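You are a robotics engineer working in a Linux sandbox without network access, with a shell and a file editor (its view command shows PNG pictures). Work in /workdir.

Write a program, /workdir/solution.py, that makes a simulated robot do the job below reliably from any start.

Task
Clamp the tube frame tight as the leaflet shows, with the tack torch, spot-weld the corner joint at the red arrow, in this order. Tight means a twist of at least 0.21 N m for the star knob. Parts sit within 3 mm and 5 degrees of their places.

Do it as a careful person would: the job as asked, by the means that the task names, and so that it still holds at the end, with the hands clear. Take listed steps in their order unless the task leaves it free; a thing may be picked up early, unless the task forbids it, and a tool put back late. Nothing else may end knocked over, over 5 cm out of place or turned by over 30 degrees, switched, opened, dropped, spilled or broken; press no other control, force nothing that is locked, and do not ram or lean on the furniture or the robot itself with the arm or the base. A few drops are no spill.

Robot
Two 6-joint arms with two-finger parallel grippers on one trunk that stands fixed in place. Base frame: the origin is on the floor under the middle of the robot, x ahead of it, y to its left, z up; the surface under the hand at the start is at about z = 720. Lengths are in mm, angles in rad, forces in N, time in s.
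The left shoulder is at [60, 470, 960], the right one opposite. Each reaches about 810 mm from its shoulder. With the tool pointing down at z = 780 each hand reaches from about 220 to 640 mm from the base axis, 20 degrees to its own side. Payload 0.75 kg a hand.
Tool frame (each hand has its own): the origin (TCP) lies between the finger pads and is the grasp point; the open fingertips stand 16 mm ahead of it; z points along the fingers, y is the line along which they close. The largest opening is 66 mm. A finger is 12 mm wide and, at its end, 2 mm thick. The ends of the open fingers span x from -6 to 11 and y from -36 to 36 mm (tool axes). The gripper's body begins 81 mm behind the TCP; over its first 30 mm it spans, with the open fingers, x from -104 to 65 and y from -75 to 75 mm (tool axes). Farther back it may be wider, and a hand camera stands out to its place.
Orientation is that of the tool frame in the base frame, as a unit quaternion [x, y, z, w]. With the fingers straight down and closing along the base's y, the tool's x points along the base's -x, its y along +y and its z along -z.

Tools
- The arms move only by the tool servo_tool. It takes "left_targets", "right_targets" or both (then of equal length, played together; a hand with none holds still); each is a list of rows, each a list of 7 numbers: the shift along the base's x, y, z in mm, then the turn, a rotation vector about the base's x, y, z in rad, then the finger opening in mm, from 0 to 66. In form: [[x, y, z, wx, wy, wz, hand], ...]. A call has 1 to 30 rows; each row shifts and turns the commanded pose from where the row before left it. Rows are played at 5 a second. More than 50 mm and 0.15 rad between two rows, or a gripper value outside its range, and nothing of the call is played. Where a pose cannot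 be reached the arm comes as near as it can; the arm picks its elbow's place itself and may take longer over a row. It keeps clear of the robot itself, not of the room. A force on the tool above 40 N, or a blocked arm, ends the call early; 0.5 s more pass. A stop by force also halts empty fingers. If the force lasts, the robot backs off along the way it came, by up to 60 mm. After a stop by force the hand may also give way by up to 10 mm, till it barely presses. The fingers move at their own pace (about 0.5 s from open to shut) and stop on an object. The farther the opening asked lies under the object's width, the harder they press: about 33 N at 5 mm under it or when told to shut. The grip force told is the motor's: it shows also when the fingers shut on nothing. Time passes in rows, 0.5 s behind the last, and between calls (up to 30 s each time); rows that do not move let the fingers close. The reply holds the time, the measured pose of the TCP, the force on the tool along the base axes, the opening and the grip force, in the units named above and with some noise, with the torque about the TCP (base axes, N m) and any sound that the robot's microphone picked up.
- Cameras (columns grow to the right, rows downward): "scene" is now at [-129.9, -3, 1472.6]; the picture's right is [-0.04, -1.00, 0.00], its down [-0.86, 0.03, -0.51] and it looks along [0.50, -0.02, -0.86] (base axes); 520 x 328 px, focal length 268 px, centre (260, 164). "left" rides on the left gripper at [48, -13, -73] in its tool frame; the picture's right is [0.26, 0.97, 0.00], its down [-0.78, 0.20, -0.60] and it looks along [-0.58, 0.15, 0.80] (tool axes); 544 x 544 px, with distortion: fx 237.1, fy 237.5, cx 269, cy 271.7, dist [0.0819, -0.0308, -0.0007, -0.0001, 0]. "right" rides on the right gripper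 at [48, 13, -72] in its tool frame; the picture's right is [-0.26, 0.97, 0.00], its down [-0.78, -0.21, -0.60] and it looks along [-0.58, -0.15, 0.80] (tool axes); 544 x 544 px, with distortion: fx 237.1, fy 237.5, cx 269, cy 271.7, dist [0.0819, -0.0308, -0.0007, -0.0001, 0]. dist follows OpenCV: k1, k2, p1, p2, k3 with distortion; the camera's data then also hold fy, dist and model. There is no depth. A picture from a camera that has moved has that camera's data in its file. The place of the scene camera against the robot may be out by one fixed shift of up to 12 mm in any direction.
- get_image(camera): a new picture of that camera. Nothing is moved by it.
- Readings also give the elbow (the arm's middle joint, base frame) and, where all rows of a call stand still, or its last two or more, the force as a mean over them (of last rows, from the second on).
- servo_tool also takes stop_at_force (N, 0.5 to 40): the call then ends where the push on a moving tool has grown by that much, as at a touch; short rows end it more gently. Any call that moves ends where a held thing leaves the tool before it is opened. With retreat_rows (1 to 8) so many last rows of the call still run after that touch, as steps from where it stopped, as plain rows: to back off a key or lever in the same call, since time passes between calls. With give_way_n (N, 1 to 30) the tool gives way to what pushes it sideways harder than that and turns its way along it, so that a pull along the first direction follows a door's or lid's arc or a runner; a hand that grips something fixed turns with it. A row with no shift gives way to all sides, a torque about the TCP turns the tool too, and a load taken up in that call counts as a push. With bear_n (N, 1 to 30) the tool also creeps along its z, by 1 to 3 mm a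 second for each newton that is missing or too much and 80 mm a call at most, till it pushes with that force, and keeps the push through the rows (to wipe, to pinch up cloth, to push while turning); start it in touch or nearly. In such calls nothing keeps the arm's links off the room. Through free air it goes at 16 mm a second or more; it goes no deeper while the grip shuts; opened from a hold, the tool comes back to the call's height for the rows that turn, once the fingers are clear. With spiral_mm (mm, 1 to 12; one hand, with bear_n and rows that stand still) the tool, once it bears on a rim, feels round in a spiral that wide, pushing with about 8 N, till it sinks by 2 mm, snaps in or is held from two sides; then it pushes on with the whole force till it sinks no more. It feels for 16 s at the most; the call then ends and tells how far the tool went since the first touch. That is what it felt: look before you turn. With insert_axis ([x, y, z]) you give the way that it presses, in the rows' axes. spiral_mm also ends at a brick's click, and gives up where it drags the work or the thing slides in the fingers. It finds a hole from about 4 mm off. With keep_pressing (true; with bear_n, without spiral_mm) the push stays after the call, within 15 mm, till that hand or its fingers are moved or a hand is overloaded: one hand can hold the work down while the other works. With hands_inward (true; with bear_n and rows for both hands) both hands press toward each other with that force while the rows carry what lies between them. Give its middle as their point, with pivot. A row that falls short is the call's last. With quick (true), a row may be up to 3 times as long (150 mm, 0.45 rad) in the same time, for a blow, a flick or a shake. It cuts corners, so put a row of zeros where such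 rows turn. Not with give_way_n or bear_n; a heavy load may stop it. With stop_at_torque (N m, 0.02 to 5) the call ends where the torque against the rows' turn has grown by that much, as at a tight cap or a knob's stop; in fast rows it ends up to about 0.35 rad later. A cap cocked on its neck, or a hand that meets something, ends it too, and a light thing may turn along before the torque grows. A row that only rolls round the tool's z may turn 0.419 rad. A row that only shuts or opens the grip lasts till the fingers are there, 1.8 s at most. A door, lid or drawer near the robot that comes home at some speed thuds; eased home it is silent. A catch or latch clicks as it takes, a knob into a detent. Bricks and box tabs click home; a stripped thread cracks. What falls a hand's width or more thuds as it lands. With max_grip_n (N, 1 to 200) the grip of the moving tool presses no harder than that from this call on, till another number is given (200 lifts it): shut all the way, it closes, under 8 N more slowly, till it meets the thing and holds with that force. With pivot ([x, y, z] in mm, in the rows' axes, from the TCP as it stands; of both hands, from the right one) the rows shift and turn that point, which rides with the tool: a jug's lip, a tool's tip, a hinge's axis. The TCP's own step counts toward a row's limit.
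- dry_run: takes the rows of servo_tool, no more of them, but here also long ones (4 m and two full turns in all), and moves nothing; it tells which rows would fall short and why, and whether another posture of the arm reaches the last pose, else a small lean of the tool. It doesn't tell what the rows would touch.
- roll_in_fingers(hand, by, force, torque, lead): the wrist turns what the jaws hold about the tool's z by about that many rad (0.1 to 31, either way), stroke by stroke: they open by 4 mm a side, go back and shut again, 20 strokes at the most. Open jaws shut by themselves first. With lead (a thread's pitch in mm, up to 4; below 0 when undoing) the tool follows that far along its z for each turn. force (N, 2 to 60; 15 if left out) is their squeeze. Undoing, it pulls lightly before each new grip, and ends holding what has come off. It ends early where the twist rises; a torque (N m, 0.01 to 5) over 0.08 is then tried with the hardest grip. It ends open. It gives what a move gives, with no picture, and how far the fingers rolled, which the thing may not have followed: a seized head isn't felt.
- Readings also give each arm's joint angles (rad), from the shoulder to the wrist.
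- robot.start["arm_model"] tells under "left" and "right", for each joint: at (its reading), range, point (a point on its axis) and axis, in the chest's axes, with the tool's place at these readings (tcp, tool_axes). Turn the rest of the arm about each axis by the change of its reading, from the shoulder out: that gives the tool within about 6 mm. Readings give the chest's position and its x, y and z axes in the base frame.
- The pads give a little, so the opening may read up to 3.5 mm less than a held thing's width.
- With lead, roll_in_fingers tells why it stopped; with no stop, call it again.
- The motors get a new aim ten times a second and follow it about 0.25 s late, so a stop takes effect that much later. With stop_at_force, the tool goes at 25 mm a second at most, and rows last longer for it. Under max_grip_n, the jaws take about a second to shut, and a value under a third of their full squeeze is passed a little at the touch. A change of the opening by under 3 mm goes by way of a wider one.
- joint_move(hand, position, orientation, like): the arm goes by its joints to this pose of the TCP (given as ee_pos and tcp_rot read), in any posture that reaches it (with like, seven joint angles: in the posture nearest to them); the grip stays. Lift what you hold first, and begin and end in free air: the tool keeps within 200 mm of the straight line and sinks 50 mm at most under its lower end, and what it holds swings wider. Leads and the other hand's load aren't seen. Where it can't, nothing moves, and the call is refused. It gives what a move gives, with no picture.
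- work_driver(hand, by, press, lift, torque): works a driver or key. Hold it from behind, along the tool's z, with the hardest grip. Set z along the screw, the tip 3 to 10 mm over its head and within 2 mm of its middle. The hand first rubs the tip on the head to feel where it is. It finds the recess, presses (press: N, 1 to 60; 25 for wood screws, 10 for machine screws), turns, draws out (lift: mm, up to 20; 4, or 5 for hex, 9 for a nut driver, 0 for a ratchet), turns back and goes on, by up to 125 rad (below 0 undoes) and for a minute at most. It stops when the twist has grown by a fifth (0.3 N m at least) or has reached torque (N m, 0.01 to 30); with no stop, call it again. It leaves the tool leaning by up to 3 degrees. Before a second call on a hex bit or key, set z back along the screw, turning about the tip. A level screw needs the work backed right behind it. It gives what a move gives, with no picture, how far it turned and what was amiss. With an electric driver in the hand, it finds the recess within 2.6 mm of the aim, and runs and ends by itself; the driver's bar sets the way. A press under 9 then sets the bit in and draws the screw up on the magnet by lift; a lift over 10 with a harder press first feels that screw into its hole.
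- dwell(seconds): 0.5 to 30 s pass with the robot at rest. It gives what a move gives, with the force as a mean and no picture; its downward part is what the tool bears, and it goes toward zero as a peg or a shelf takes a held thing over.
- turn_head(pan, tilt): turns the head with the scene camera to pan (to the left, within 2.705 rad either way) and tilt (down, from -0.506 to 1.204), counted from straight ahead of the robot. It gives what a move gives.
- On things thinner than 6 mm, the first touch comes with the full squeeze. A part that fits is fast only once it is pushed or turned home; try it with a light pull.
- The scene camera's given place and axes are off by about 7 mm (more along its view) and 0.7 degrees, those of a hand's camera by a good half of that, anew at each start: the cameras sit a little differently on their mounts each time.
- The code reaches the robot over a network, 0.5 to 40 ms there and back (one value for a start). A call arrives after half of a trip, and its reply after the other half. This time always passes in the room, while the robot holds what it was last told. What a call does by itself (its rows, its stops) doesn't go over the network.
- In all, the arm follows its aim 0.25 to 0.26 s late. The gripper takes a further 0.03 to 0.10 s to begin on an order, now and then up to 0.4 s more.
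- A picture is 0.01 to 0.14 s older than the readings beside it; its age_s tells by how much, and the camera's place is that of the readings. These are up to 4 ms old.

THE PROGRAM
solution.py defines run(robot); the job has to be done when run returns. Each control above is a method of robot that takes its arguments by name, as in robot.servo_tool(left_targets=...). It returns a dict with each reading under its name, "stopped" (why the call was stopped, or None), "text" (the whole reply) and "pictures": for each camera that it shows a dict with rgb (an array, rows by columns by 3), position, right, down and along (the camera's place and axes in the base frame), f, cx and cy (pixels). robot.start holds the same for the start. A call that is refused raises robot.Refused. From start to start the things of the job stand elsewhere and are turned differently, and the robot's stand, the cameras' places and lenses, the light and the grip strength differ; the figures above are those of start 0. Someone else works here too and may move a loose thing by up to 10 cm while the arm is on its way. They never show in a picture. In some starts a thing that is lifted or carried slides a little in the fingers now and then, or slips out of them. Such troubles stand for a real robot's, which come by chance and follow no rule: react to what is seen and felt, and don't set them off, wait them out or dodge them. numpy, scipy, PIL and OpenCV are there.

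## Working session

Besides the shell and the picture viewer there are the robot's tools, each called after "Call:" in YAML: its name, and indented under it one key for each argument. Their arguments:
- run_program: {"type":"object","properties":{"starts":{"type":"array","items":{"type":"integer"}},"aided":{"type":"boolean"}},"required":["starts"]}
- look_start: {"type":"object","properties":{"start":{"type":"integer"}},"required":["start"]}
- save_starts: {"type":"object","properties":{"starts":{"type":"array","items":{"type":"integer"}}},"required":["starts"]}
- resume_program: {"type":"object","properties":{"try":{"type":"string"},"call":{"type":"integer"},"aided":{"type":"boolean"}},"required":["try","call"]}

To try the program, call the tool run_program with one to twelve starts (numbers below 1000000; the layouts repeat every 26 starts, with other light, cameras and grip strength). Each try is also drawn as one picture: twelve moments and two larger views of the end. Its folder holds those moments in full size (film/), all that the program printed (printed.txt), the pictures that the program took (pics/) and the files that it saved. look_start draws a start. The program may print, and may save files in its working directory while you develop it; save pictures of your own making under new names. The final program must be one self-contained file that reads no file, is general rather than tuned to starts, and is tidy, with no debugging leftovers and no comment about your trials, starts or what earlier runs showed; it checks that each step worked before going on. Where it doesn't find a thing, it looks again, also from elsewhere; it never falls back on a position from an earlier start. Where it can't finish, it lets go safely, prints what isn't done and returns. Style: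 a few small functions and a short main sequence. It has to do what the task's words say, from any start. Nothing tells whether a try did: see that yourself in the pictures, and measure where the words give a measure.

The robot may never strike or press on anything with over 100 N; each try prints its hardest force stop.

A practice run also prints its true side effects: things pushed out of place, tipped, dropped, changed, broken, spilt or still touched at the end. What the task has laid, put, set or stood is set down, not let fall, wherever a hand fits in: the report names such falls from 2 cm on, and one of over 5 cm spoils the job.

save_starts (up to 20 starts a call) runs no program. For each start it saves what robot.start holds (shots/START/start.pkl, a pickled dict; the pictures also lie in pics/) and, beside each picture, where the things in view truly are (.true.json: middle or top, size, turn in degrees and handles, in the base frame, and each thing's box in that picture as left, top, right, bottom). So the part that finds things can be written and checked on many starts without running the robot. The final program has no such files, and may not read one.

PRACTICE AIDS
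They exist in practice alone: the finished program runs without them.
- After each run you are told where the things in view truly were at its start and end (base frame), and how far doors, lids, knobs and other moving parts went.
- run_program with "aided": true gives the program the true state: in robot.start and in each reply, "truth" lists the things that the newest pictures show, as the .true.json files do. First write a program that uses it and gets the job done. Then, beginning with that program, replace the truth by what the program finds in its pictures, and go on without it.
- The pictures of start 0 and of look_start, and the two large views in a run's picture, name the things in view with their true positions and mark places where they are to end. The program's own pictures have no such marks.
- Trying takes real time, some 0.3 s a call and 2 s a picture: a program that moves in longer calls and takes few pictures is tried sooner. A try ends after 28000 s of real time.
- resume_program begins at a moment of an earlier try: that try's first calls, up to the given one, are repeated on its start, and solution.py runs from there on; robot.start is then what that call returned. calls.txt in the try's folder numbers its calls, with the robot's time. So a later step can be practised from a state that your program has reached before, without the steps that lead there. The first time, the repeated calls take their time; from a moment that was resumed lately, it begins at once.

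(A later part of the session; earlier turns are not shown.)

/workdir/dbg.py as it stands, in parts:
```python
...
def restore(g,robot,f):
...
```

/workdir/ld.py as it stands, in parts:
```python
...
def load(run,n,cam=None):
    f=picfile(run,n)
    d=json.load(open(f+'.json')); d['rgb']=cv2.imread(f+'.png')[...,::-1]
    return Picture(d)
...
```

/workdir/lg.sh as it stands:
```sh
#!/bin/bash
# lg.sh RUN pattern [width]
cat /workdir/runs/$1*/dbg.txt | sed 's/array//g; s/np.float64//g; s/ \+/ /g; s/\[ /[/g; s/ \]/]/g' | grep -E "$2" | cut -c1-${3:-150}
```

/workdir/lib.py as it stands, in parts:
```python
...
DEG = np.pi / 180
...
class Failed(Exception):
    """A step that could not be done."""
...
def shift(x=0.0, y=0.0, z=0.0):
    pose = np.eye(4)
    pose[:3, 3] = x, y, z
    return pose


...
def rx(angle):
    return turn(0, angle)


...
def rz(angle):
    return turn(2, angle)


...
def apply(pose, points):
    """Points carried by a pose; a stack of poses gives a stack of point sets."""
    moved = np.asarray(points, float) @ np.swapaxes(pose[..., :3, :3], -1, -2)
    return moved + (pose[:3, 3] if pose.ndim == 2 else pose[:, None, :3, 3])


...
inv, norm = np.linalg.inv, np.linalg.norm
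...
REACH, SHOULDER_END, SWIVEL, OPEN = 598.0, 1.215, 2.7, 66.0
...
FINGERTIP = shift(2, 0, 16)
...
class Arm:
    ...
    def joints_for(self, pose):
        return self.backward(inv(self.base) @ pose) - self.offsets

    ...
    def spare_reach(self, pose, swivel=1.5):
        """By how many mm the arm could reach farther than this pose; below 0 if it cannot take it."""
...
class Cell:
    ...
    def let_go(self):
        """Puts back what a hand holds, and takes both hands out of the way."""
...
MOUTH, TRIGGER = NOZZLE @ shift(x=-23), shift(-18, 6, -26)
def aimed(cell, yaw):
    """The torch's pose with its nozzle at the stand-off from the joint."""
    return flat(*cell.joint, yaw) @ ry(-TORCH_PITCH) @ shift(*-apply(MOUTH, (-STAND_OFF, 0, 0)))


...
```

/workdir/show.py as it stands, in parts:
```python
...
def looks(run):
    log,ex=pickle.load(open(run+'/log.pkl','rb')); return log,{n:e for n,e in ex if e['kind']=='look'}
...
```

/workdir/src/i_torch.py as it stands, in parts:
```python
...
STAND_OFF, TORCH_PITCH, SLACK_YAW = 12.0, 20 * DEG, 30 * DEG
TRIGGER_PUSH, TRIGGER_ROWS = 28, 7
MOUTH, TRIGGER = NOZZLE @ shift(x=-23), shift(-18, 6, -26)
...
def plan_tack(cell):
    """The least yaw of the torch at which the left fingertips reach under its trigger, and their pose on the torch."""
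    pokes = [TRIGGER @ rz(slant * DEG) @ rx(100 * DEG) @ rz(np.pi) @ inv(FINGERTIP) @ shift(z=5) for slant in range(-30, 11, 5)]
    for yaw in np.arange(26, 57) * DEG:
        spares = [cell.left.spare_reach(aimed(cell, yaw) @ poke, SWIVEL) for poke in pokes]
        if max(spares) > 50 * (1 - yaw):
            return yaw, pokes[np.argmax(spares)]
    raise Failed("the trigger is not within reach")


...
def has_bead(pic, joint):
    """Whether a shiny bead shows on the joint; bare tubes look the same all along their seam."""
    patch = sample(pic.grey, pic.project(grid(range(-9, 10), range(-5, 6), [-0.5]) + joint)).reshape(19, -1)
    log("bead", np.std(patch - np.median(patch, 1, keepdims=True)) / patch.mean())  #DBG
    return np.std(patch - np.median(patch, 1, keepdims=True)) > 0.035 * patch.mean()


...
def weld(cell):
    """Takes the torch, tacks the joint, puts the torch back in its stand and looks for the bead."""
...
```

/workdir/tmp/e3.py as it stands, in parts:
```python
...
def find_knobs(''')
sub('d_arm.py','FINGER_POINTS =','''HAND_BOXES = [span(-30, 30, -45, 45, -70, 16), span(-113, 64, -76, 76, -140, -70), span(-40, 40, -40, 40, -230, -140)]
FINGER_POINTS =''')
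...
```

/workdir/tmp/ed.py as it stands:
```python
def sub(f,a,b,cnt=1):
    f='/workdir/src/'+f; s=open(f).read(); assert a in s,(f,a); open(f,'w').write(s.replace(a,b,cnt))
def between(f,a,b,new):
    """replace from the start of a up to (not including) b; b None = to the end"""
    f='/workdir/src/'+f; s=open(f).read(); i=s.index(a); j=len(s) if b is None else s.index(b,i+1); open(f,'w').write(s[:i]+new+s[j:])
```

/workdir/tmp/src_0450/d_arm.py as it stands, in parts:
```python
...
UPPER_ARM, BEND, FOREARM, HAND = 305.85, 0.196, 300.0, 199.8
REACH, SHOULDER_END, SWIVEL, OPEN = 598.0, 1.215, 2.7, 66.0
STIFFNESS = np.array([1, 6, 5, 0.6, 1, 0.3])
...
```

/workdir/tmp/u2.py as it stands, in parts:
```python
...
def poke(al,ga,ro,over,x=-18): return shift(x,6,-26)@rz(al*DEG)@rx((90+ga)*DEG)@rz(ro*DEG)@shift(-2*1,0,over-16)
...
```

Call:
run_program:
  starts: [17]
  aided: true

```text
start 17: the program ran to its end; ended at 319 s after 181 calls; force stops 0; side effects: none; picture: runs/041_start17/film.png
truly, at the start (base frame, mm): long tube middle [517.0, 115.0, 730.0], turned -8.0 degrees; long tube middle [520.0, 181.0, 730.0], turned 0.0 degrees; cross tube middle [445.0, 225.0, 730.0], turned 0.0 degrees; cross tube middle [666.0, 231.0, 730.0], turned -7.0 degrees; cross tube middle [460.0, 273.0, 730.0], turned 0.0 degrees; cross tube middle [635.0, 275.0, 730.0], turned 0.0 degrees; short tube middle [418.0, -358.0, 730.0], turned -29.0 degrees; short tube middle [422.0, -439.0, 730.0], turned -176.0 degrees; short tube middle [532.0, -330.0, 730.0], turned -10.0 degrees; short tube middle [542.0, -387.0, 730.0], turned -9.0 degrees; short tube middle [694.0, -353.0, 730.0], turned -71.0 degrees; short tube middle [641.0, -459.0,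 730.0], turned 73.0 degrees; clamp bar middle [616.0, 379.0, 725.0], turned 165.0 degrees; star knob middle [492.0, -624.0, 730.0], turned -93.0 degrees; tack torch middle [547.0, -530.0, 800.0], turned 180.0 degrees; frame jig middle [515.0, -110.0, 746.0], turned -90.0 degrees
truly, at the end (base frame, mm): long tube middle [425.0, -110.0, 742.0], turned -90.0 degrees; long tube middle [520.0, 181.0, 730.0], turned 0.0 degrees; cross tube middle [519.0, -260.0, 742.0], turned -180.0 degrees; cross tube middle [666.0, 231.0, 730.0], turned -7.0 degrees; cross tube middle [460.0, 273.0, 730.0], turned 0.0 degrees; cross tube middle [635.0, 275.0, 730.0], turned 0.0 degrees; short tube middle [418.0, -358.0, 730.0], turned -29.0 degrees; short tube middle [422.0, -439.0, 730.0], turned -176.0 degrees; short tube middle [532.0, -330.0, 730.0], turned -10.0 degrees; short tube middle [542.0, -387.0, 730.0], turned -9.0 degrees; short tube middle [694.0, -353.0, 730.0], turned -71.0 degrees; short tube middle [641.0, -459.0, 730.0], turned 73.0 degrees; clamp bar middle [616.0, 379.0, 725.0], turned 165.0 degrees; star knob middle [700.0, -601.0, 730.0], turned 47.0 degrees; star knob middle [492.0, -624.0, 730.0], turned -93.0 degrees; tack torch middle [548.0, -531.0, 800.0], turned -180.0 degrees
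Looking again: the long tube is not where it was.
real 224 s
```

```bash
cd /workdir; ./lg.sh 041 '.' 190 | grep -v calib | tail -90
```

```text
[3 4s] station [-80. -150. 20.] [63.21 -420.57 91.] [190.91 69.88 33.]
[4 4s] survey [('lon', 3, 226, -2, 172, 1.0), ('lon', 6, 292, -2, 180, 1.0), ('cro', 121, 386, -2, -180, 1.0), ('cro', -69, 336, -2, 180, 1.0), ('cro', -54, 384, -2, 0, 1.0), ('cro', 152, 34
[50 94s] survey [('lon', 3, 226, -2, 172, 1.0), ('lon', 6, 292, -2, 180, 1.0), ('cro', -69, 336, -2, 0, 1.0), ('cro', -54, 385, -2, 0, 1.0), ('cro', 120, 386, -2, 180, 1.0), ('cro', 152, 342
[54 100s] knob? [-90 -500] [-25. -513.] 18.544983 T-err [-2. 1. 0.] yaw -87.0 tilt 0/0.0
[58 107s] knob? [100 -520] [-23. -514.] 53.873524 T-err [-0. 0. 0.] yaw -87.0 tilt 0/0.0
[58 107s] knob? [100 -520] [184. -491.] 11.371595 T-err [-1. 0. 0.] yaw -47.0 tilt 0/0.0
[60 109s] knob? [184. -491.] [184. -491.] 25.542908 T-err [-1. -0. 0.] yaw -47.0 tilt 0/0.0
[60 109s] LEG long tube [-90. 0.] from [3. 226. -2.] left s 25.0 lean -28.0 cost [5.62 0.35 2.2] True
[64 122s] refind long tube 1.0 (317, 317, 8, 8) [-0.29 0.97 -0. 0. 0. 0.06] T-err [1.16 0.2 0.] yaw -0.2 tilt 0/0.0
[66 124s] refind long tube 0.0 (317, 317, 8, 8) [-0. 0. 0. -0. -0. 0.] T-err [49.16 -17.8 0.] yaw -0.2 tilt 0/0.0
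[66 124s] AGAIN the long tube is not where it was
[69 132s] survey [('lon', 6, 292, -2, 180, 1.0), ('lon', -45, 245, -2, 172, 1.0), ('cro', 121, 386, -2, -180, 1.0), ('cro', -54, 384, -2, 0, 1.0), ('cro', -69, 336, -2, 0, 1.0), ('cro', 152,
[69 132s] LEG long tube [-90. 0.] from [-45. 245. -2.] left s 25.0 lean -28.0 cost [6.17 0.89 2.2] True
[72 143s] refind long tube 1.0 (207, 207, 8, 8) [-0.39 0.96 0. 0. 0. 0.09] T-err [1.42 0.54 0.] yaw 0.4 tilt 0/0.0
[74 145s] refind long tube 1.0 (157, 157, 8, 8) [-0.22 0.32 -0. -0. 0. 0.04] T-err [1.59 0.19 -0.] yaw 0.4 tilt 0/0.0
[77 148s] gripped 19.2 [-0.04 1.28 -0.72] 33.3
[79 149s] watch 0.99 (121, 120, 8, 8) [0.73 -0.71 0.08 -0. 0.28 0.44] T-err [0.5 0.42 -0.24] yaw 0.1 tilt 0/0.3
[83 166s] watch 0.4 (122, 94, 7, 2) [0.17 -0.01 -1.46 0.01 -1.98 -0.02] T-err [0.18 0.38 1.98] yaw 0.2 tilt 4/2.2
[83 166s] watch 0.84 (126, 120, 0, 0) [0.5 0.5 -5.4 -0.01 -3.72 -0.34] T-err [-0.32 0.73 -1.96] yaw -0.1 tilt 4/3.9
[85 168s] watch 0.84 (126, 125, 0, 0) [0. 0. -0.03 -0. -0.2 -0.04] T-err [0.28 -0.51 -1.87] yaw 0.1 tilt 2/1.4
[85 168s] steer [1.23 -1.52 -2.76 1.22 -1.11 -0.5]
[86 169s] steer [1.88 1.63 -5.41 1.87 2. -2.4]
[87 171s] steer [0.46 1.27 -2.44 0.46 0.77 -3.37]
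[89 175s] press [0.06 -1. 2.26 0.06 -0.92 2.08]
[90 176s] press [0.28 -0.34 0.83 0.28 -1.38 2.06]
[91 177s] press [0.42 -0.62 0.57 0.41 -1.1 2.29]
[92 177s] watch 0.84 (126, 124, 0, 0) [0. 0. 0.01 -0. 0.08 -0.06] T-err [0.33 0.48 -1.63] yaw -0.1 tilt 1/0.4
[92 177s] in? [0.47 -0.25 1.47 0.47 -0.54 1.28]
[99 184s] check 0.84 (566, 566, 0, 0) [0. 0.23 -0.45 0. 0.3 -0.36] T-err [-0.27 -0. -0.4] yaw 0.0 tilt 0/0.0
[99 184s] LEG cross tube [0. -150.] from [-69. 336. -2.] left s -20.0 lean 0.0 cost [9.77 0.16 0.26] [-165. 80. -2.]
[101 192s] refind cross tube 1.0 (162, 162, 16, 16) [-4.09 -1.34 0. 0. -0. 0.1] T-err [-2.95 -0.22 0.] yaw -0.1 tilt 0/0.0
[103 194s] refind cross tube 0.7 (108, 107, 16, 8) [0.27 0.02 -0. -0. -0. 0.07] T-err [-2.67 -0.2 -0.] yaw -0.1 tilt 0/0.0
[106 197s] gripped 18.9 [-0.16 0.88 0.7] 33.0
[108 199s] watch 0.0 (78, 77, 10, 0) [-0.26 -0.57 -0.17 -0. -0.79 -0.27] T-err [-2.86 -0.3 0.06] yaw -0.2 tilt 0/0.7
[108 199s] watch 1.0 (83, 83, 10, 10) [1.99 -0.06 -2.39 0. -0.74 -0.17] T-err [-0.61 0.21 -2.16] yaw -0.1 tilt 0/0.6
[111 205s] watch 1.0 (80, 80, 16, 16) [-0. -0.01 -0.94 0.01 2.44 0.02] T-err [0.48 -0.87 -1.8] yaw 0.2 tilt 3/2.4
[111 205s] steer [1.53 -1.82 2.48 1.39 -1.2 -4.06]
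[115 211s] LEG cross tube [0. -150.] from [-165. 80. -2.] right s -20.0 lean 0.0 cost [2.02 0.18 1.16] True
[118 220s] refind cross tube 1.0 (162, 162, 16, 16) [1.8 0.59 -0. 0. -0. 0.36] T-err [-0.41 -0.8 -0.] yaw 0.4 tilt 0/0.0
[120 222s] refind cross tube 0.7 (108, 104, 16, 8) [-0.97 -0.24 -0. -0. 0. -0.02] T-err [-0.65 0.17 -0.] yaw 0.3 tilt 0/0.0
[125 227s] gripped 18.9 [-0.6 -0.07 1.07] 33.5
[127 229s] watch 1.0 (78, 78, 8, 8) [-0.32 0.32 -0.13 0. -0.07 0.13] T-err [0.29 -0.98 -0.63] yaw 0.6 tilt 1/0.7
[129 234s] watch 1.0 (78, 78, 8, 8) [-0.6 -0.01 -0.46 0. -0.62 0.01] T-err [-1.44 -0.09 -1.18] yaw 0.6 tilt 1/0.3
[131 236s] watch 1.0 (79, 79, 8, 8) [-0.53 -0. -0.36 0. -0.5 -0.] T-err [-1.29 -0.47 -0.49] yaw 0.4 tilt 2/3.3
[131 236s] steer [-2.64 -3. -0.92 -2.64 -2.02 -1.69]
[132 237s] steer [-0.73 0.09 0.93 -0.73 0.42 0.98]
[134 243s] press [1.63 -0.06 0.39 1.62 0.32 0.83]
[135 243s] watch 1.0 (78, 78, 8, 8) [-0.56 -0. -0.26 0. -0.5 -0.01] T-err [-0.88 0.16 -0.64] yaw 0.2 tilt 1/0.1
[135 243s] in? [2.13 -0.11 0.29 2.13 0.47 0.44]
[142 250s] check 0.84 (324, 315, 0, 0) [0.03 -0.17 -1.73 0.03 0.07 -1.24] T-err [-4. -0.05 -1.49] yaw 0.1 tilt 0/0.2
[143 254s] CHECKPOINT 143 t 253.9
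[147 259s] refind tack torch 0.78 (271, 258, 99, 55) [-5.42 0.88 -1.06 -0. -0.35 0.38] T-err [25.8 0.34 21.94] yaw 0.0 tilt 0/0.4
[149 261s] refind tack torch 1.0 (121, 121, 21, 18) [2.03 0.02 0. 0. -0. -0.01] T-err [27.83 0.36 21.95] yaw 0.0 tilt 0/0.4
[153 265s] gripped 31.6 [0.73 0.52 1.49] 32.9
[155 267s] watch 0.99 (87, 86, 15, 12) [0.55 0.17 -0.24 0. -0. -0.2] T-err [29.22 0.61 21.25] yaw -0.1 tilt 1/0.6
[155 267s] TACK 50.0
[158 273s] watch 0.78 (87, 68, 15, 14) [0.77 0.01 -0.6 -0. 0.39 -0.01] T-err [13.44 16.08 29.57] yaw -0.2 tilt 19/19.4
[158 273s] steer [-1.71 -4.21 1.48 -1.81 -8.93 0.21]
[159 275s] steer [-2.73 -2.37 -1.93 -2.76 -5.07 -2.41]
[160 276s] steer [-2.55 -1.22 -0.94 -2.56 -2.66 -1.68]
[162 282s] seen nozzle 0.98 (44, 43, 10, 10) [-2.75 -2.66 2.24]
[162 282s] seen cross tube 0.76 (136, 103, 0, 0) [0. 0. -0.51]
[164 287s] seen tack torch 0.58 (74, 43, 21, 17) [-1.23 -6.61 -0.88]
[172 304s] watch 0.0 (87, 54, 15, 0) [-0.12 0.01 -1.74 -0. 0.26 -0.02] T-err [29.54 1.19 22.35] yaw 0.0 tilt 2/1.0
[172 304s] watch 0.98 (90, 88, 16, 15) [0.79 0.03 -4.76 -0. 3.54 -0.05] T-err [30.51 1.23 19.35] yaw 0.0 tilt 2/2.3
[172 304s] steer [1.9 -0.27 0.97 1.74 1.97 -5.17]
[173 306s] steer [-2.5 1.03 -9.21 -2.52 1.39 -11.41]
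[174 307s] steer [0.9 -0.09 3.84 0.9 0.23 4.75]
[180 316s] bead 0.03756054
```

View /workdir/runs/041_start17/film.png

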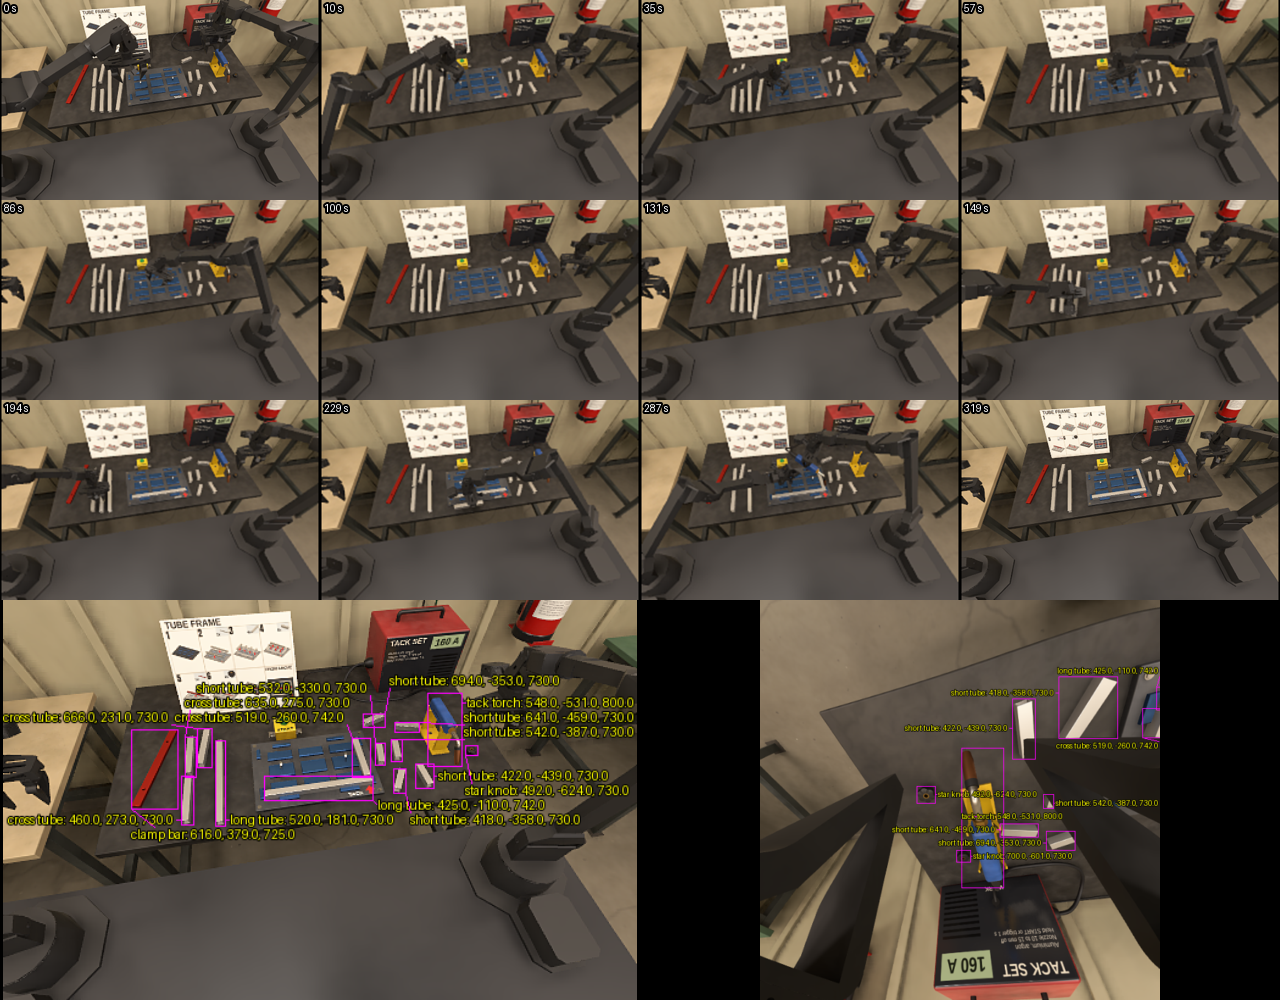

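```bash
cd /workdir && cat > tmp/v1.py <<'E'
import sys; sys.path.insert(0,'/workdir')
from show import *
run=glob.glob('/workdir/runs/%s_*'%sys.argv[1])[0]
log,L=looks(run)
for n,name,kw,rep in log:
    if int(sys.argv[2])<=n<=int(sys.argv[3]):
        side='left' if 'left_targets' in kw or kw.get('camera')=='left' else 'right'
        print(n,name,side,len(kw.get(side+'_targets',[])),rep.get('stopped'),np.array(rep.get(side+'_joint angles',rep.get(side+'_joint_angles',[]))),rep.get(side+'_ee_pos'),rep.get(side+'_ft_force'),rep['text'].split('\n')[0][:150])
E
python3 tmp/v1.py 041 157 176; python3 show.py -1,3 041 160 162 164 172 180
```

```text
157 servo_tool right 9 None [ 0.54  0.54  0.    1.41  0.15  0.85 -0.34] [520.8, -167.1, 888.9] [2.4, 0.1, 0.0] t: 273.0
158 get_image right 0 None [] None None taken
159 servo_tool right 5 None [ 0.54  0.54  0.    1.42  0.16  0.84 -0.36] [519.4, -166.7, 885.7] [-3.7, -4.4, -3.1] t: 274.7
160 servo_tool right 5 None [ 0.54  0.54  0.    1.42  0.17  0.84 -0.38] [518.1, -165.7, 886.6] [-1.9, -4.9, -3.2] t: 276.2
161 servo_tool left 26 None [ 1.08  0.89  0.    1.13  0.05  0.63 -0.07] [357.0, -94.0, 801.5] [-8.0, 15.8, 3.8] t: 282.0
162 get_image left 0 None [] None None taken
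163 servo_tool left 21 None [ 0.84  1.    0.    1.12  2.25  0.35 -1.16] [505.9, -102.0, 852.5] [-7.9, 10.0, 6.5] t: 286.8
164 get_image left 0 None [] None None taken
165 servo_tool left 6 None [ 0.86  1.23  0.    0.68  1.64  0.26 -0.5 ] [521.1, -148.4, 848.5] [-7.6, 10.5, 11.1] t: 288.6
166 servo_tool left 2 None [ 0.87  1.23  0.    0.67  1.62  0.26 -0.48] [521.2, -149.4, 849.5] [-7.2, 12.5, 10.8] t: 289.5
167 servo_tool left 11 None [ 0.83  0.86  0.    1.36  2.38  0.4  -1.3 ] [482.7, -71.8, 861.6] [11.6, -14.8, -8.5] t: 292.2
168 servo_tool right 8 None [ 0.52  0.53  0.    1.37  0.03  0.88 -0.02] [543.9, -191.0, 908.2] [0.8, -0.1, -11.1] t: 294.3
169 servo_tool left 23 None [-0.2  -0.09  0.    2.09  0.04  1.16 -0.26] [356.0, 523.5, 938.2] [13.0, 1.5, 0.6] t: 299.4
170 servo_tool right 15 None [-0.12  0.64  0.    1.24  0.01  1.22 -0.12] [576.8, -528.3, 873.7] [-17.1, 1.8, -4.4] t: 303.0
171 servo_tool right 4 None [-0.12  0.67  0.    1.26  0.01  1.17 -0.11] [577.3, -529.9, 850.3] [1.7, 0.2, 1.2] t: 304.3
172 get_image right 0 None [] None None taken
173 servo_tool right 5 None [-0.13  0.65  0.    1.33  0.02  1.09 -0.1 ] [573.0, -530.9, 842.0] [8.0, -0.7, -2.8] t: 305.9
174 servo_tool right 5 None [-0.13  0.62  0.    1.33  0.02  1.1  -0.11] [575.7, -532.0, 856.7] [2.4, 0.4, 0.8] t: 307.4
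175 servo_tool right 7 None [-0.13  0.66  0.    1.35  0.02  1.03 -0.1 ] [577.1, -532.0, 831.4] [1.5, -0.3, 2.1] t: 309.3
176 servo_tool right 1 None [-0.13  0.66  0.    1.35  0.02  1.03 -0.1 ] [576.7, -531.9, 831.4] [4.5, -1.1, -5.9] t: 310.0Traceback (most recent call last):
  File "/workdir/show.py", line 34, in <module>
    p=getpic(run,n,L); im=draw(p,L[n]['parts'] if n in L else [],k)
  File "/workdir/show.py", line 13, in getpic
    p=load(run,n)
  File "/workdir/ld.py", line 13, in load
    f=picfile(run,n)
  File "/workdir/ld.py", line 11, in picfile
    return _c[run][n][:-4]
           ~~~~~~~^^^
KeyError: 160
```

```bash
cd /workdir && python3 show.py -1,3 041 158 162 164 172 180
```

```text
(no output)
```

View /workdir/tmp/a.png

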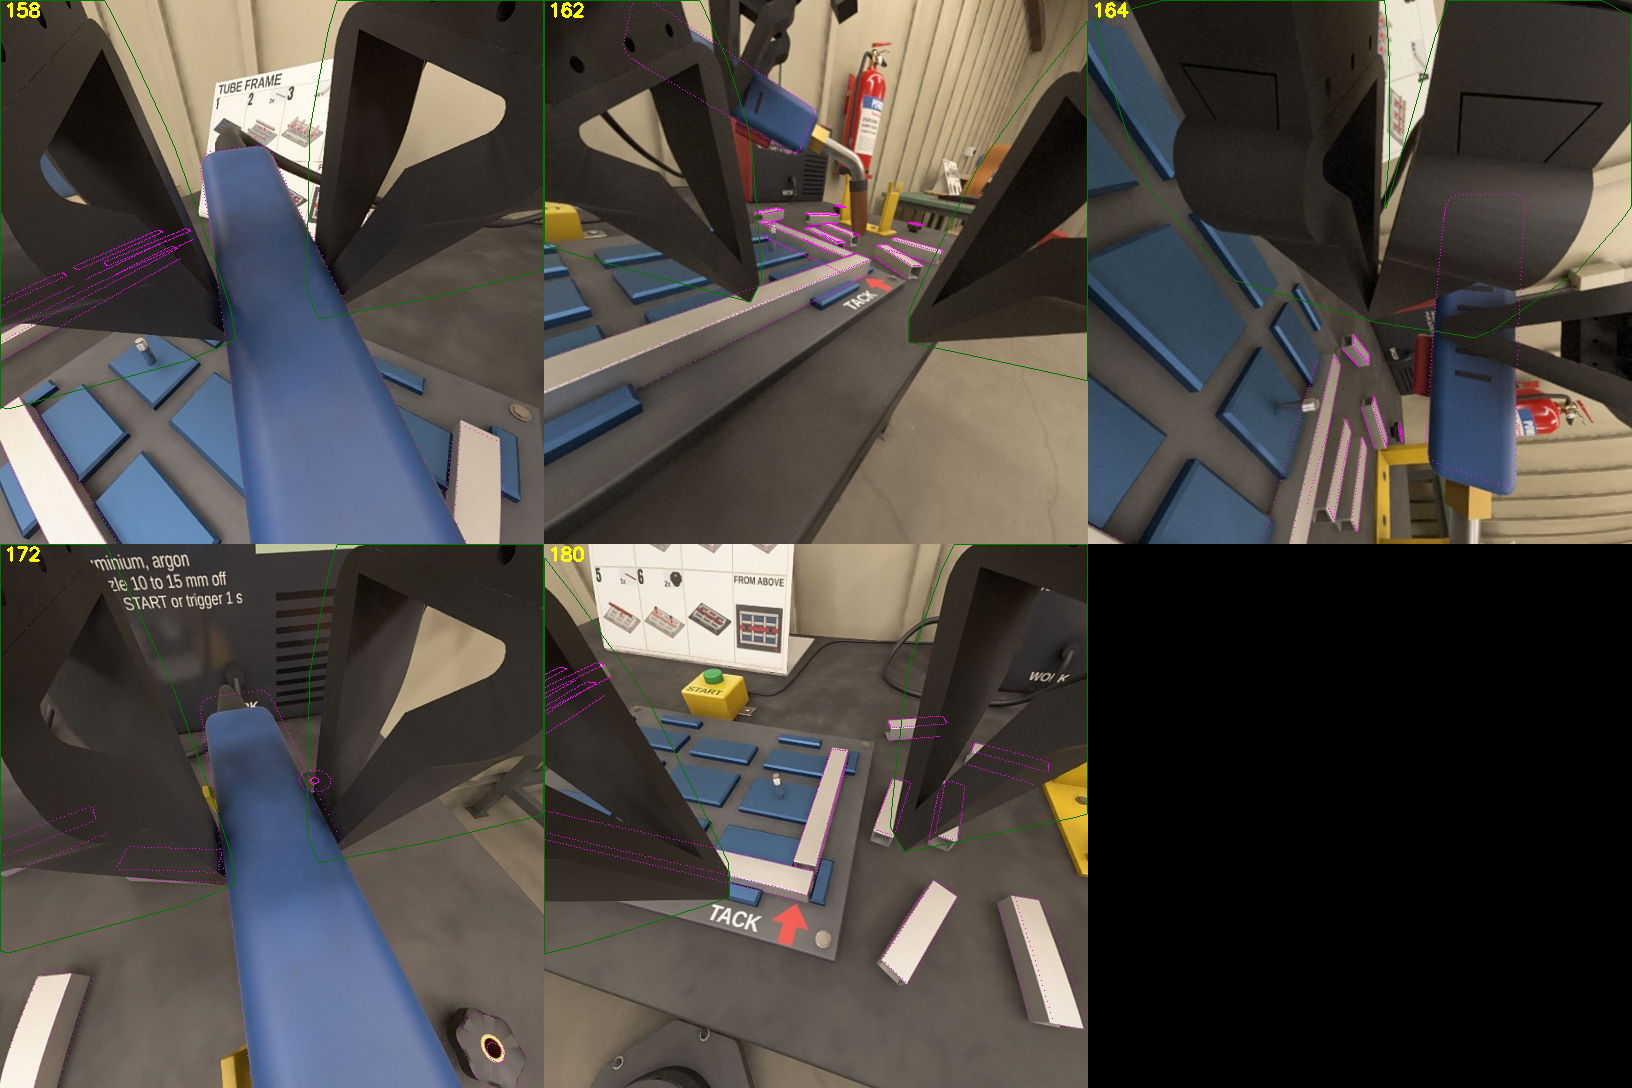

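```bash
cd /workdir && cat > tmp/u7.py <<'E'
import sys; sys.path.insert(0,'/workdir')
from show import *
import dbg, lib
st=pickle.load(open('/workdir/shots/0/start.pkl','rb'))
class R: start=st
cell=dbg.restore(vars(lib),R,'/workdir/runs/041_start17/state_143.pkl')
L,Rr=cell.arms
print(L.offsets,Rr.offsets)
def test(J):
  for depth in (6,10,14):
    pokes = [TRIGGER @ rz(slant * DEG) @ rx(100 * DEG) @ rz(np.pi) @ inv(FINGERTIP) @ shift(z=5) for slant in range(-40, 21, 5)]
    for yaw in np.arange(26, 70) * DEG:
        sp=[min(L.spare_reach(shift(z=z)@aimed(cell, yaw) @ poke@shift(z=d), SWIVEL) for z,d in ((-12,depth),(0,0),(-12,-45))) for poke in pokes]
        if max(sp) > 0: break
    i=int(np.argmax(sp)); T=aimed(cell,yaw); P=T@pokes[i]
    print(J,depth,round(yaw/DEG),'slant',-40+5*i,'lead',round(norm(apply(T,(110,0,0))-[346,-256,71])),L.joints_for(shift(z=-12)@P),L.joints_for(shift(z=-12)@P@shift(z=-45)))
for a in cell.arms: a.base=a.fitted_base
test('17 real')
for a in cell.arms: a.offsets=np.zeros(6)
for J in [(515,-110),(465,-110),(515,-60),(515,-10),(465,-60),(465,-10),(415,40)]:
    for a in cell.arms: a.base=shift(-J[0],-J[1],-732)
    test(J)
print(st['arm_model']['left']['range'])
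E
python3 tmp/u7.py
```

```text
[ 0.01  0.    0.   -0.06 -0.02  0.08] [ 0.    0.    0.01 -0.01  0.01 -0.03]
17 real 6 53 slant -15 lead 422 [ 0.98  1.18  0.86 -2.45  0.28 -2.58] [ 0.99  0.99  1.21 -2.66  0.43 -2.35]
17 real 10 56 slant -15 lead 434 [ 1.    1.16  0.89 -2.29  0.34 -2.71] [ 1.02  0.98  1.23 -2.5   0.47 -2.48]
17 real 14 59 slant -20 lead 445 [ 0.99  1.13  0.95 -2.37  0.31 -2.64] [ 1.01  0.95  1.27 -2.56  0.44 -2.42]
(515, -110) 6 54 slant -15 lead 426 [ 1.01  1.18  0.87 -2.42  0.28 -2.57] [ 1.02  0.99  1.22 -2.64  0.43 -2.33]
(515, -110) 10 57 slant -15 lead 438 [ 1.03  1.16  0.9  -2.28  0.34 -2.68] [ 1.05  0.99  1.24 -2.49  0.47 -2.44]
(515, -110) 14 60 slant -20 lead 449 [ 1.02  1.13  0.96 -2.34  0.31 -2.62] [ 1.04  0.95  1.28 -2.55  0.44 -2.39]
(465, -110) 6 41 slant -25 lead 376 [ 0.93  1.18  0.82  1.95  0.29 -0.81] [ 0.91  0.98  1.18  2.3   0.39 -1.19]
(465, -110) 10 44 slant -30 lead 387 [ 0.92  1.15  0.86  1.83  0.32 -0.7 ] [ 0.89  0.97  1.19  2.16  0.4  -1.07]
(465, -110) 14 45 slant -30 lead 391 [ 0.93  1.14  0.89  1.91  0.3  -0.77] [ 0.9   0.95  1.22  2.23  0.39 -1.13]
(515, -60) 6 36 slant -10 lead 356 [ 0.86  1.17  0.9   2.54  0.33 -1.39] [ 0.84  1.    1.24  2.7   0.48 -1.57]
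(515, -60) 10 38 slant -15 lead 364 [ 0.84  1.16  0.91  2.33  0.34 -1.2 ] [ 0.82  0.98  1.25  2.53  0.47 -1.43]
(515, -60) 14 39 slant -15 lead 368 [ 0.85  1.14  0.94  2.41  0.34 -1.27] [ 0.83  0.97  1.27  2.59  0.47 -1.48]
(515, -10) 6 26 slant 0 lead 319 [ 0.8   1.13  1.04  2.58  0.5  -1.46] [ 0.78  0.98  1.34  2.66  0.64 -1.58]
(515, -10) 10 26 slant 0 lead 319 [ 0.8   1.13  1.04  2.58  0.5  -1.46] [ 0.78  0.98  1.34  2.66  0.64 -1.58]
(515, -10) 14 26 slant 0 lead 319 [ 0.8   1.13  1.04  2.58  0.5  -1.46] [ 0.78  0.98  1.34  2.66  0.64 -1.58]
(465, -60) 6 26 slant -5 lead 319 [ 0.9   1.15  0.97  2.53  0.42 -1.4 ] [ 0.88  0.99  1.29  2.64  0.56 -1.55]
(465, -60) 10 26 slant -5 lead 319 [ 0.9   1.15  0.97  2.53  0.42 -1.4 ] [ 0.88  0.99  1.29  2.64  0.56 -1.55]
(465, -60) 14 27 slant -5 lead 323 [ 0.9   1.14  0.99  2.59  0.42 -1.46] [ 0.88  0.98  1.31  2.7   0.56 -1.59]
(465, -10) 6 26 slant -5 lead 319 [ 0.84  1.03  1.25  2.57  0.57 -1.49] [ 0.81  0.9   1.5   2.62  0.69 -1.58]
(465, -10) 10 26 slant -5 lead 319 [ 0.84  1.03  1.25  2.57  0.57 -1.49] [ 0.81  0.9   1.5   2.62  0.69 -1.58]
(465, -10) 14 26 slant -5 lead 319 [ 0.84  1.03  1.25  2.57  0.57 -1.49] [ 0.81  0.9   1.5   2.62  0.69 -1.58]
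(415, 40) 6 26 slant -10 lead 319 [ 0.81  0.86  1.61  2.53  0.75 -1.55] [ 0.77  0.75  1.81  2.53  0.84 -1.6 ]
(415, 40) 10 26 slant -10 lead 319 [ 0.81  0.86  1.61  2.53  0.75 -1.55] [ 0.77  0.75  1.81  2.53  0.84 -1.6 ]
(415, 40) 14 26 slant -10 lead 319 [ 0.81  0.86  1.61  2.53  0.75 -1.55] [ 0.77  0.75  1.81  2.53  0.84 -1.6 ]
[[-3.05433, 3.05433], [-1.81514, 1.22173], [0.0, 0.0], [0.03491, 3.10669], [-3.05433, 3.05433], [-1.8326, 2.19911], [-3.05433, 3.05433]]
```

```bash
cd /workdir/tmp && cat > e1.py <<'E'
from ed import *
between('i_torch.py','    for yaw in np.arange(26, 57)','    raise Failed("the trigger','''    for yaw in np.arange(26, 63) * DEG:
        spares = [min(cell.left.spare_reach(shift(z=-z) @ aimed(cell, yaw) @ poke @ shift(z=depth), SWIVEL)
                      for z, depth in ((0, 0), (UNDER, 8), (UNDER, -45))) for poke in pokes]
        if max(spares) > 0:
            return yaw, pokes[np.argmax(spares)]
''')
sub('i_torch.py','TRIGGER_PUSH, TRIGGER_ROWS = 28, 7','TRIGGER_PUSH, TRIGGER_ROWS, UNDER = 28, 7, 11.0')
sub('i_torch.py','z=-12','z=-UNDER',10)
sub('d_arm.py','598.0, 1.215, 2.7,','598.0, 1.215, 2.8,')
sub('i_torch.py','> 0.035 *','> 0.06 *')
E
python3 e1.py; cd ..; cat > exp/r1.py <<'E'
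RESUME='/workdir/runs/041_start17/state_143.pkl'
def resumed(cell):
    weld(cell); cell.let_go()
E
python3 build.py exp/r1.py
```

```text
1647 lines
```

Call:
resume_program:
  try: "041_start17"
  call: 143
  aided: true

```text
start 17: the program ran to its end; ended at 326 s after 37 calls; force stops 0; side effects: none; picture: runs/042_start17/film.png
truly, at the start (base frame, mm): long tube middle [517.0, 115.0, 730.0], turned -8.0 degrees; long tube middle [520.0, 181.0, 730.0], turned 0.0 degrees; cross tube middle [445.0, 225.0, 730.0], turned 0.0 degrees; cross tube middle [666.0, 231.0, 730.0], turned -7.0 degrees; cross tube middle [460.0, 273.0, 730.0], turned 0.0 degrees; cross tube middle [635.0, 275.0, 730.0], turned 0.0 degrees; short tube middle [418.0, -358.0, 730.0], turned -29.0 degrees; short tube middle [422.0, -439.0, 730.0], turned -176.0 degrees; short tube middle [532.0, -330.0, 730.0], turned -10.0 degrees; short tube middle [542.0, -387.0, 730.0], turned -9.0 degrees; short tube middle [694.0, -353.0, 730.0], turned -71.0 degrees; short tube middle [641.0, -459.0, 730.0], turned 73.0 degrees; clamp bar middle [616.0, 379.0, 725.0], turned 165.0 degrees; star knob middle [492.0, -624.0, 730.0], turned -93.0 degrees; tack torch middle [547.0, -530.0, 800.0], turned 180.0 degrees; frame jig middle [515.0, -110.0, 746.0], turned -90.0 degrees
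truly, at the end (base frame, mm): long tube middle [425.0, -110.0, 742.0], turned -90.0 degrees; long tube middle [520.0, 181.0, 730.0], turned 0.0 degrees; cross tube middle [519.0, -260.0, 742.0], turned -180.0 degrees; cross tube middle [666.0, 231.0, 730.0], turned -7.0 degrees; cross tube middle [460.0, 273.0, 730.0], turned 0.0 degrees; cross tube middle [635.0, 275.0, 730.0], turned 0.0 degrees; short tube middle [418.0, -358.0, 730.0], turned -29.0 degrees; short tube middle [422.0, -439.0, 730.0], turned -176.0 degrees; short tube middle [532.0, -330.0, 730.0], turned -10.0 degrees; short tube middle [542.0, -387.0, 730.0], turned -9.0 degrees; short tube middle [694.0, -353.0, 730.0], turned -71.0 degrees; short tube middle [641.0, -459.0, 730.0], turned 73.0 degrees; clamp bar middle [616.0, 379.0, 725.0], turned 165.0 degrees; star knob middle [700.0, -601.0, 730.0], turned 47.0 degrees; star knob middle [492.0, -624.0, 730.0], turned -93.0 degrees; tack torch middle [549.0, -531.0, 800.0], turned 180.0 degrees

  File "/workdir/dbg.py", line 59, in run
    g['CELL']=cell=restore(g,robot,g['RESUME']); g['resumed'](cell)
                                                 ~~~~~~~~~~~~^^^^^^
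  File "solution.py", line 1647, in resumed
    weld(cell); cell.let_go()
    ~~~~^^^^^^
  File "solution.py", line 1610, in weld
    raise Again("no bead shows on the joint")
<run_path>.Again: no bead shows on the joint

real 88 s
```

```bash
cd /workdir && ./lg.sh 042 '.' 190 | tail -40;  python3 tmp/v1.py 042 14 30; python3 show.py -1,3 042 19 21 37 
```

```text
[4 259s] refind tack torch 0.76 (271, 255, 99, 54) [-5.39 0.8 -1.61 -0. -0.33 0.38] T-err [25.83 0.26 21.39] yaw 0.0 tilt 0/0.3
[6 261s] refind tack torch 1.0 (121, 121, 22, 17) [2.1 0.14 0. -0. 0. -0.03] T-err [27.94 0.4 21.4] yaw 0.0 tilt 0/0.3
[9 264s] gripped 31.6 [-0.69 -0.03 0.64] 33.2
[11 266s] watch 1.0 (84, 84, 16, 14) [1.38 0.12 0.14 0. 0.34 0.16] T-err [29.43 0.1 20.74] yaw 0.2 tilt 1/1.1
[11 266s] TACK 54.0
[14 272s] watch 0.74 (85, 63, 15, 12) [-0.75 -0.01 -1.11 0.01 0.76 -0.03] T-err [13.6 16.05 27.82] yaw 1.2 tilt 17/19.1
[14 272s] steer [-5.03 -5.66 2.21 -5.19 -11.73 0.25]
[15 274s] steer [-4.65 -2.32 -1.47 -4.7 -5.95 -2.58]
[16 275s] steer [-1.27 -3.39 -0.72 -1.28 -5.49 -0.44]
[17 277s] steer [-2.73 -1.53 -1.38 -2.74 -2.62 -1.95]
[19 283s] seen nozzle 0.67 (45, 30, 10, 6) [-8.2 -7.64 8.22]
[19 283s] seen cross tube 0.77 (134, 103, 0, 0) [0. 0.01 -0.34]
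[19 283s] tight travel 1.4683843354312387 1.8400476329067912
[22 293s] seen tack torch 0.17 (83, 14, 22, 4) [-3.4 -2.69 3.05]
[29 313s] watch 0.0 (84, 62, 15, 0) [-0.27 0. -1.42 -0. 5.21 -0.01] T-err [30.26 1.19 17.9] yaw 1.3 tilt 6/3.5
[29 313s] watch 1.0 (84, 84, 15, 12) [0.09 0.34 -1.54 -0.03 7.13 -0.58] T-err [30.62 1.53 17.8] yaw 0.7 tilt 6/5.5
[29 313s] steer [2.22 1.24 9.53 1.55 2.84 -3.6]
[30 315s] steer [-0.46 1.54 -4.81 -0.47 2.44 -6.58]
[31 317s] steer [0.01 0.4 1.99 0.01 0.51 2.06]
[37 326s] bead 0.040566918
Traceback (most recent call last):
 File "/workdir/dbg.py", line 59, in run
 g['CELL']=cell=restore(g,robot,g['RESUME']); g['resumed'](cell)
 ~~~~~~~~~~~~^^^^^^
 File "solution.py", line 1647, in resumed
 weld(cell); cell.let_go()
 ~~~~^^^^^^
 File "solution.py", line 1610, in weld
 raise Again("no bead shows on the joint")
<run_path>.Again: no bead shows on the joint
14 get_image right 0 None [] None None taken
15 servo_tool right 5 None [ 0.55  0.53  0.    1.44  0.19  0.83 -0.43] [513.3, -160.7, 887.5] [5.3, -2.5, -0.8] t: 273.9
16 servo_tool right 5 None [ 0.55  0.53  0.    1.43  0.2   0.83 -0.44] [515.0, -158.9, 890.0] [6.4, -2.0, -1.1] t: 275.4
17 servo_tool right 5 None [ 0.55  0.53  0.    1.43  0.2   0.83 -0.45] [512.6, -158.2, 888.5] [-4.9, -7.6, -4.3] t: 277.0
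18 servo_tool left 26 None [ 1.07  0.88  0.    1.13  0.05  0.62 -0.08] [357.7, -93.9, 801.1] [-8.8, 16.6, 4.0] t: 282.7
19 get_image left 0 None [] None None taken
20 servo_tool left 30 None [ 1.    0.97  0.    1.2  -1.88  0.5  -1.73] [507.8, -64.4, 841.0] [0.8, -1.5, 3.6] t: 289.7
21 servo_tool left 15 None [ 0.98  1.    0.    1.23 -2.66  0.46 -2.35] [491.6, -96.2, 838.9] [-1.2, 1.8, 4.0] t: 293.2
22 get_image left 0 None [] None None taken
23 servo_tool left 8 None [ 0.99  0.84  0.    1.5  -2.71  0.56 -2.28] [461.3, -65.8, 861.4] [10.5, -14.9, -8.9] t: 295.4
24 servo_tool right 10 None [ 0.53  0.52  0.    1.37  0.03  0.87 -0.03] [541.9, -184.7, 909.0] [-8.0, -5.4, -4.6] t: 297.9
25 servo_tool left 30 None [ 0.24  0.24  0.    1.88 -0.96  0.95 -1.01] [515.9, 497.6, 941.6] [13.6, -3.4, -3.2] t: 304.4
26 servo_tool left 19 None [-0.21 -0.1   0.    2.09  0.05  1.16 -0.28] [355.7, 523.6, 942.2] [11.9, 2.5, -1.2] t: 308.8
27 servo_tool right 14 None [-0.11  0.64  0.    1.23  0.01  1.22 -0.12] [580.5, -526.2, 876.2] [-17.8, 2.8, -4.8] t: 312.1
28 servo_tool right 4 None [-0.12  0.67  0.    1.26  0.01  1.16 -0.1 ] [580.4, -528.6, 851.9] [0.2, -0.6, 1.3] t: 313.4
29 get_image right 0 None [] None None taken
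30 servo_tool right 6 None [-0.13  0.62  0.    1.4   0.04  0.99 -0.12] [577.0, -530.5, 844.0] [7.1, -1.0, -1.5] t: 315.2Traceback (most recent call last):
  File "/workdir/show.py", line 34, in <module>
    p=getpic(run,n,L); im=draw(p,L[n]['parts'] if n in L else [],k)
  File "/workdir/show.py", line 13, in getpic
    p=load(run,n)
  File "/workdir/ld.py", line 13, in load
    f=picfile(run,n)
  File "/workdir/ld.py", line 11, in picfile
    return _c[run][n][:-4]
           ~~~~~~~^^^
KeyError: 21
```

```bash
cd /workdir && python3 show.py -1,3 042 11 14 19 22 29
```

```text
(no output)
```

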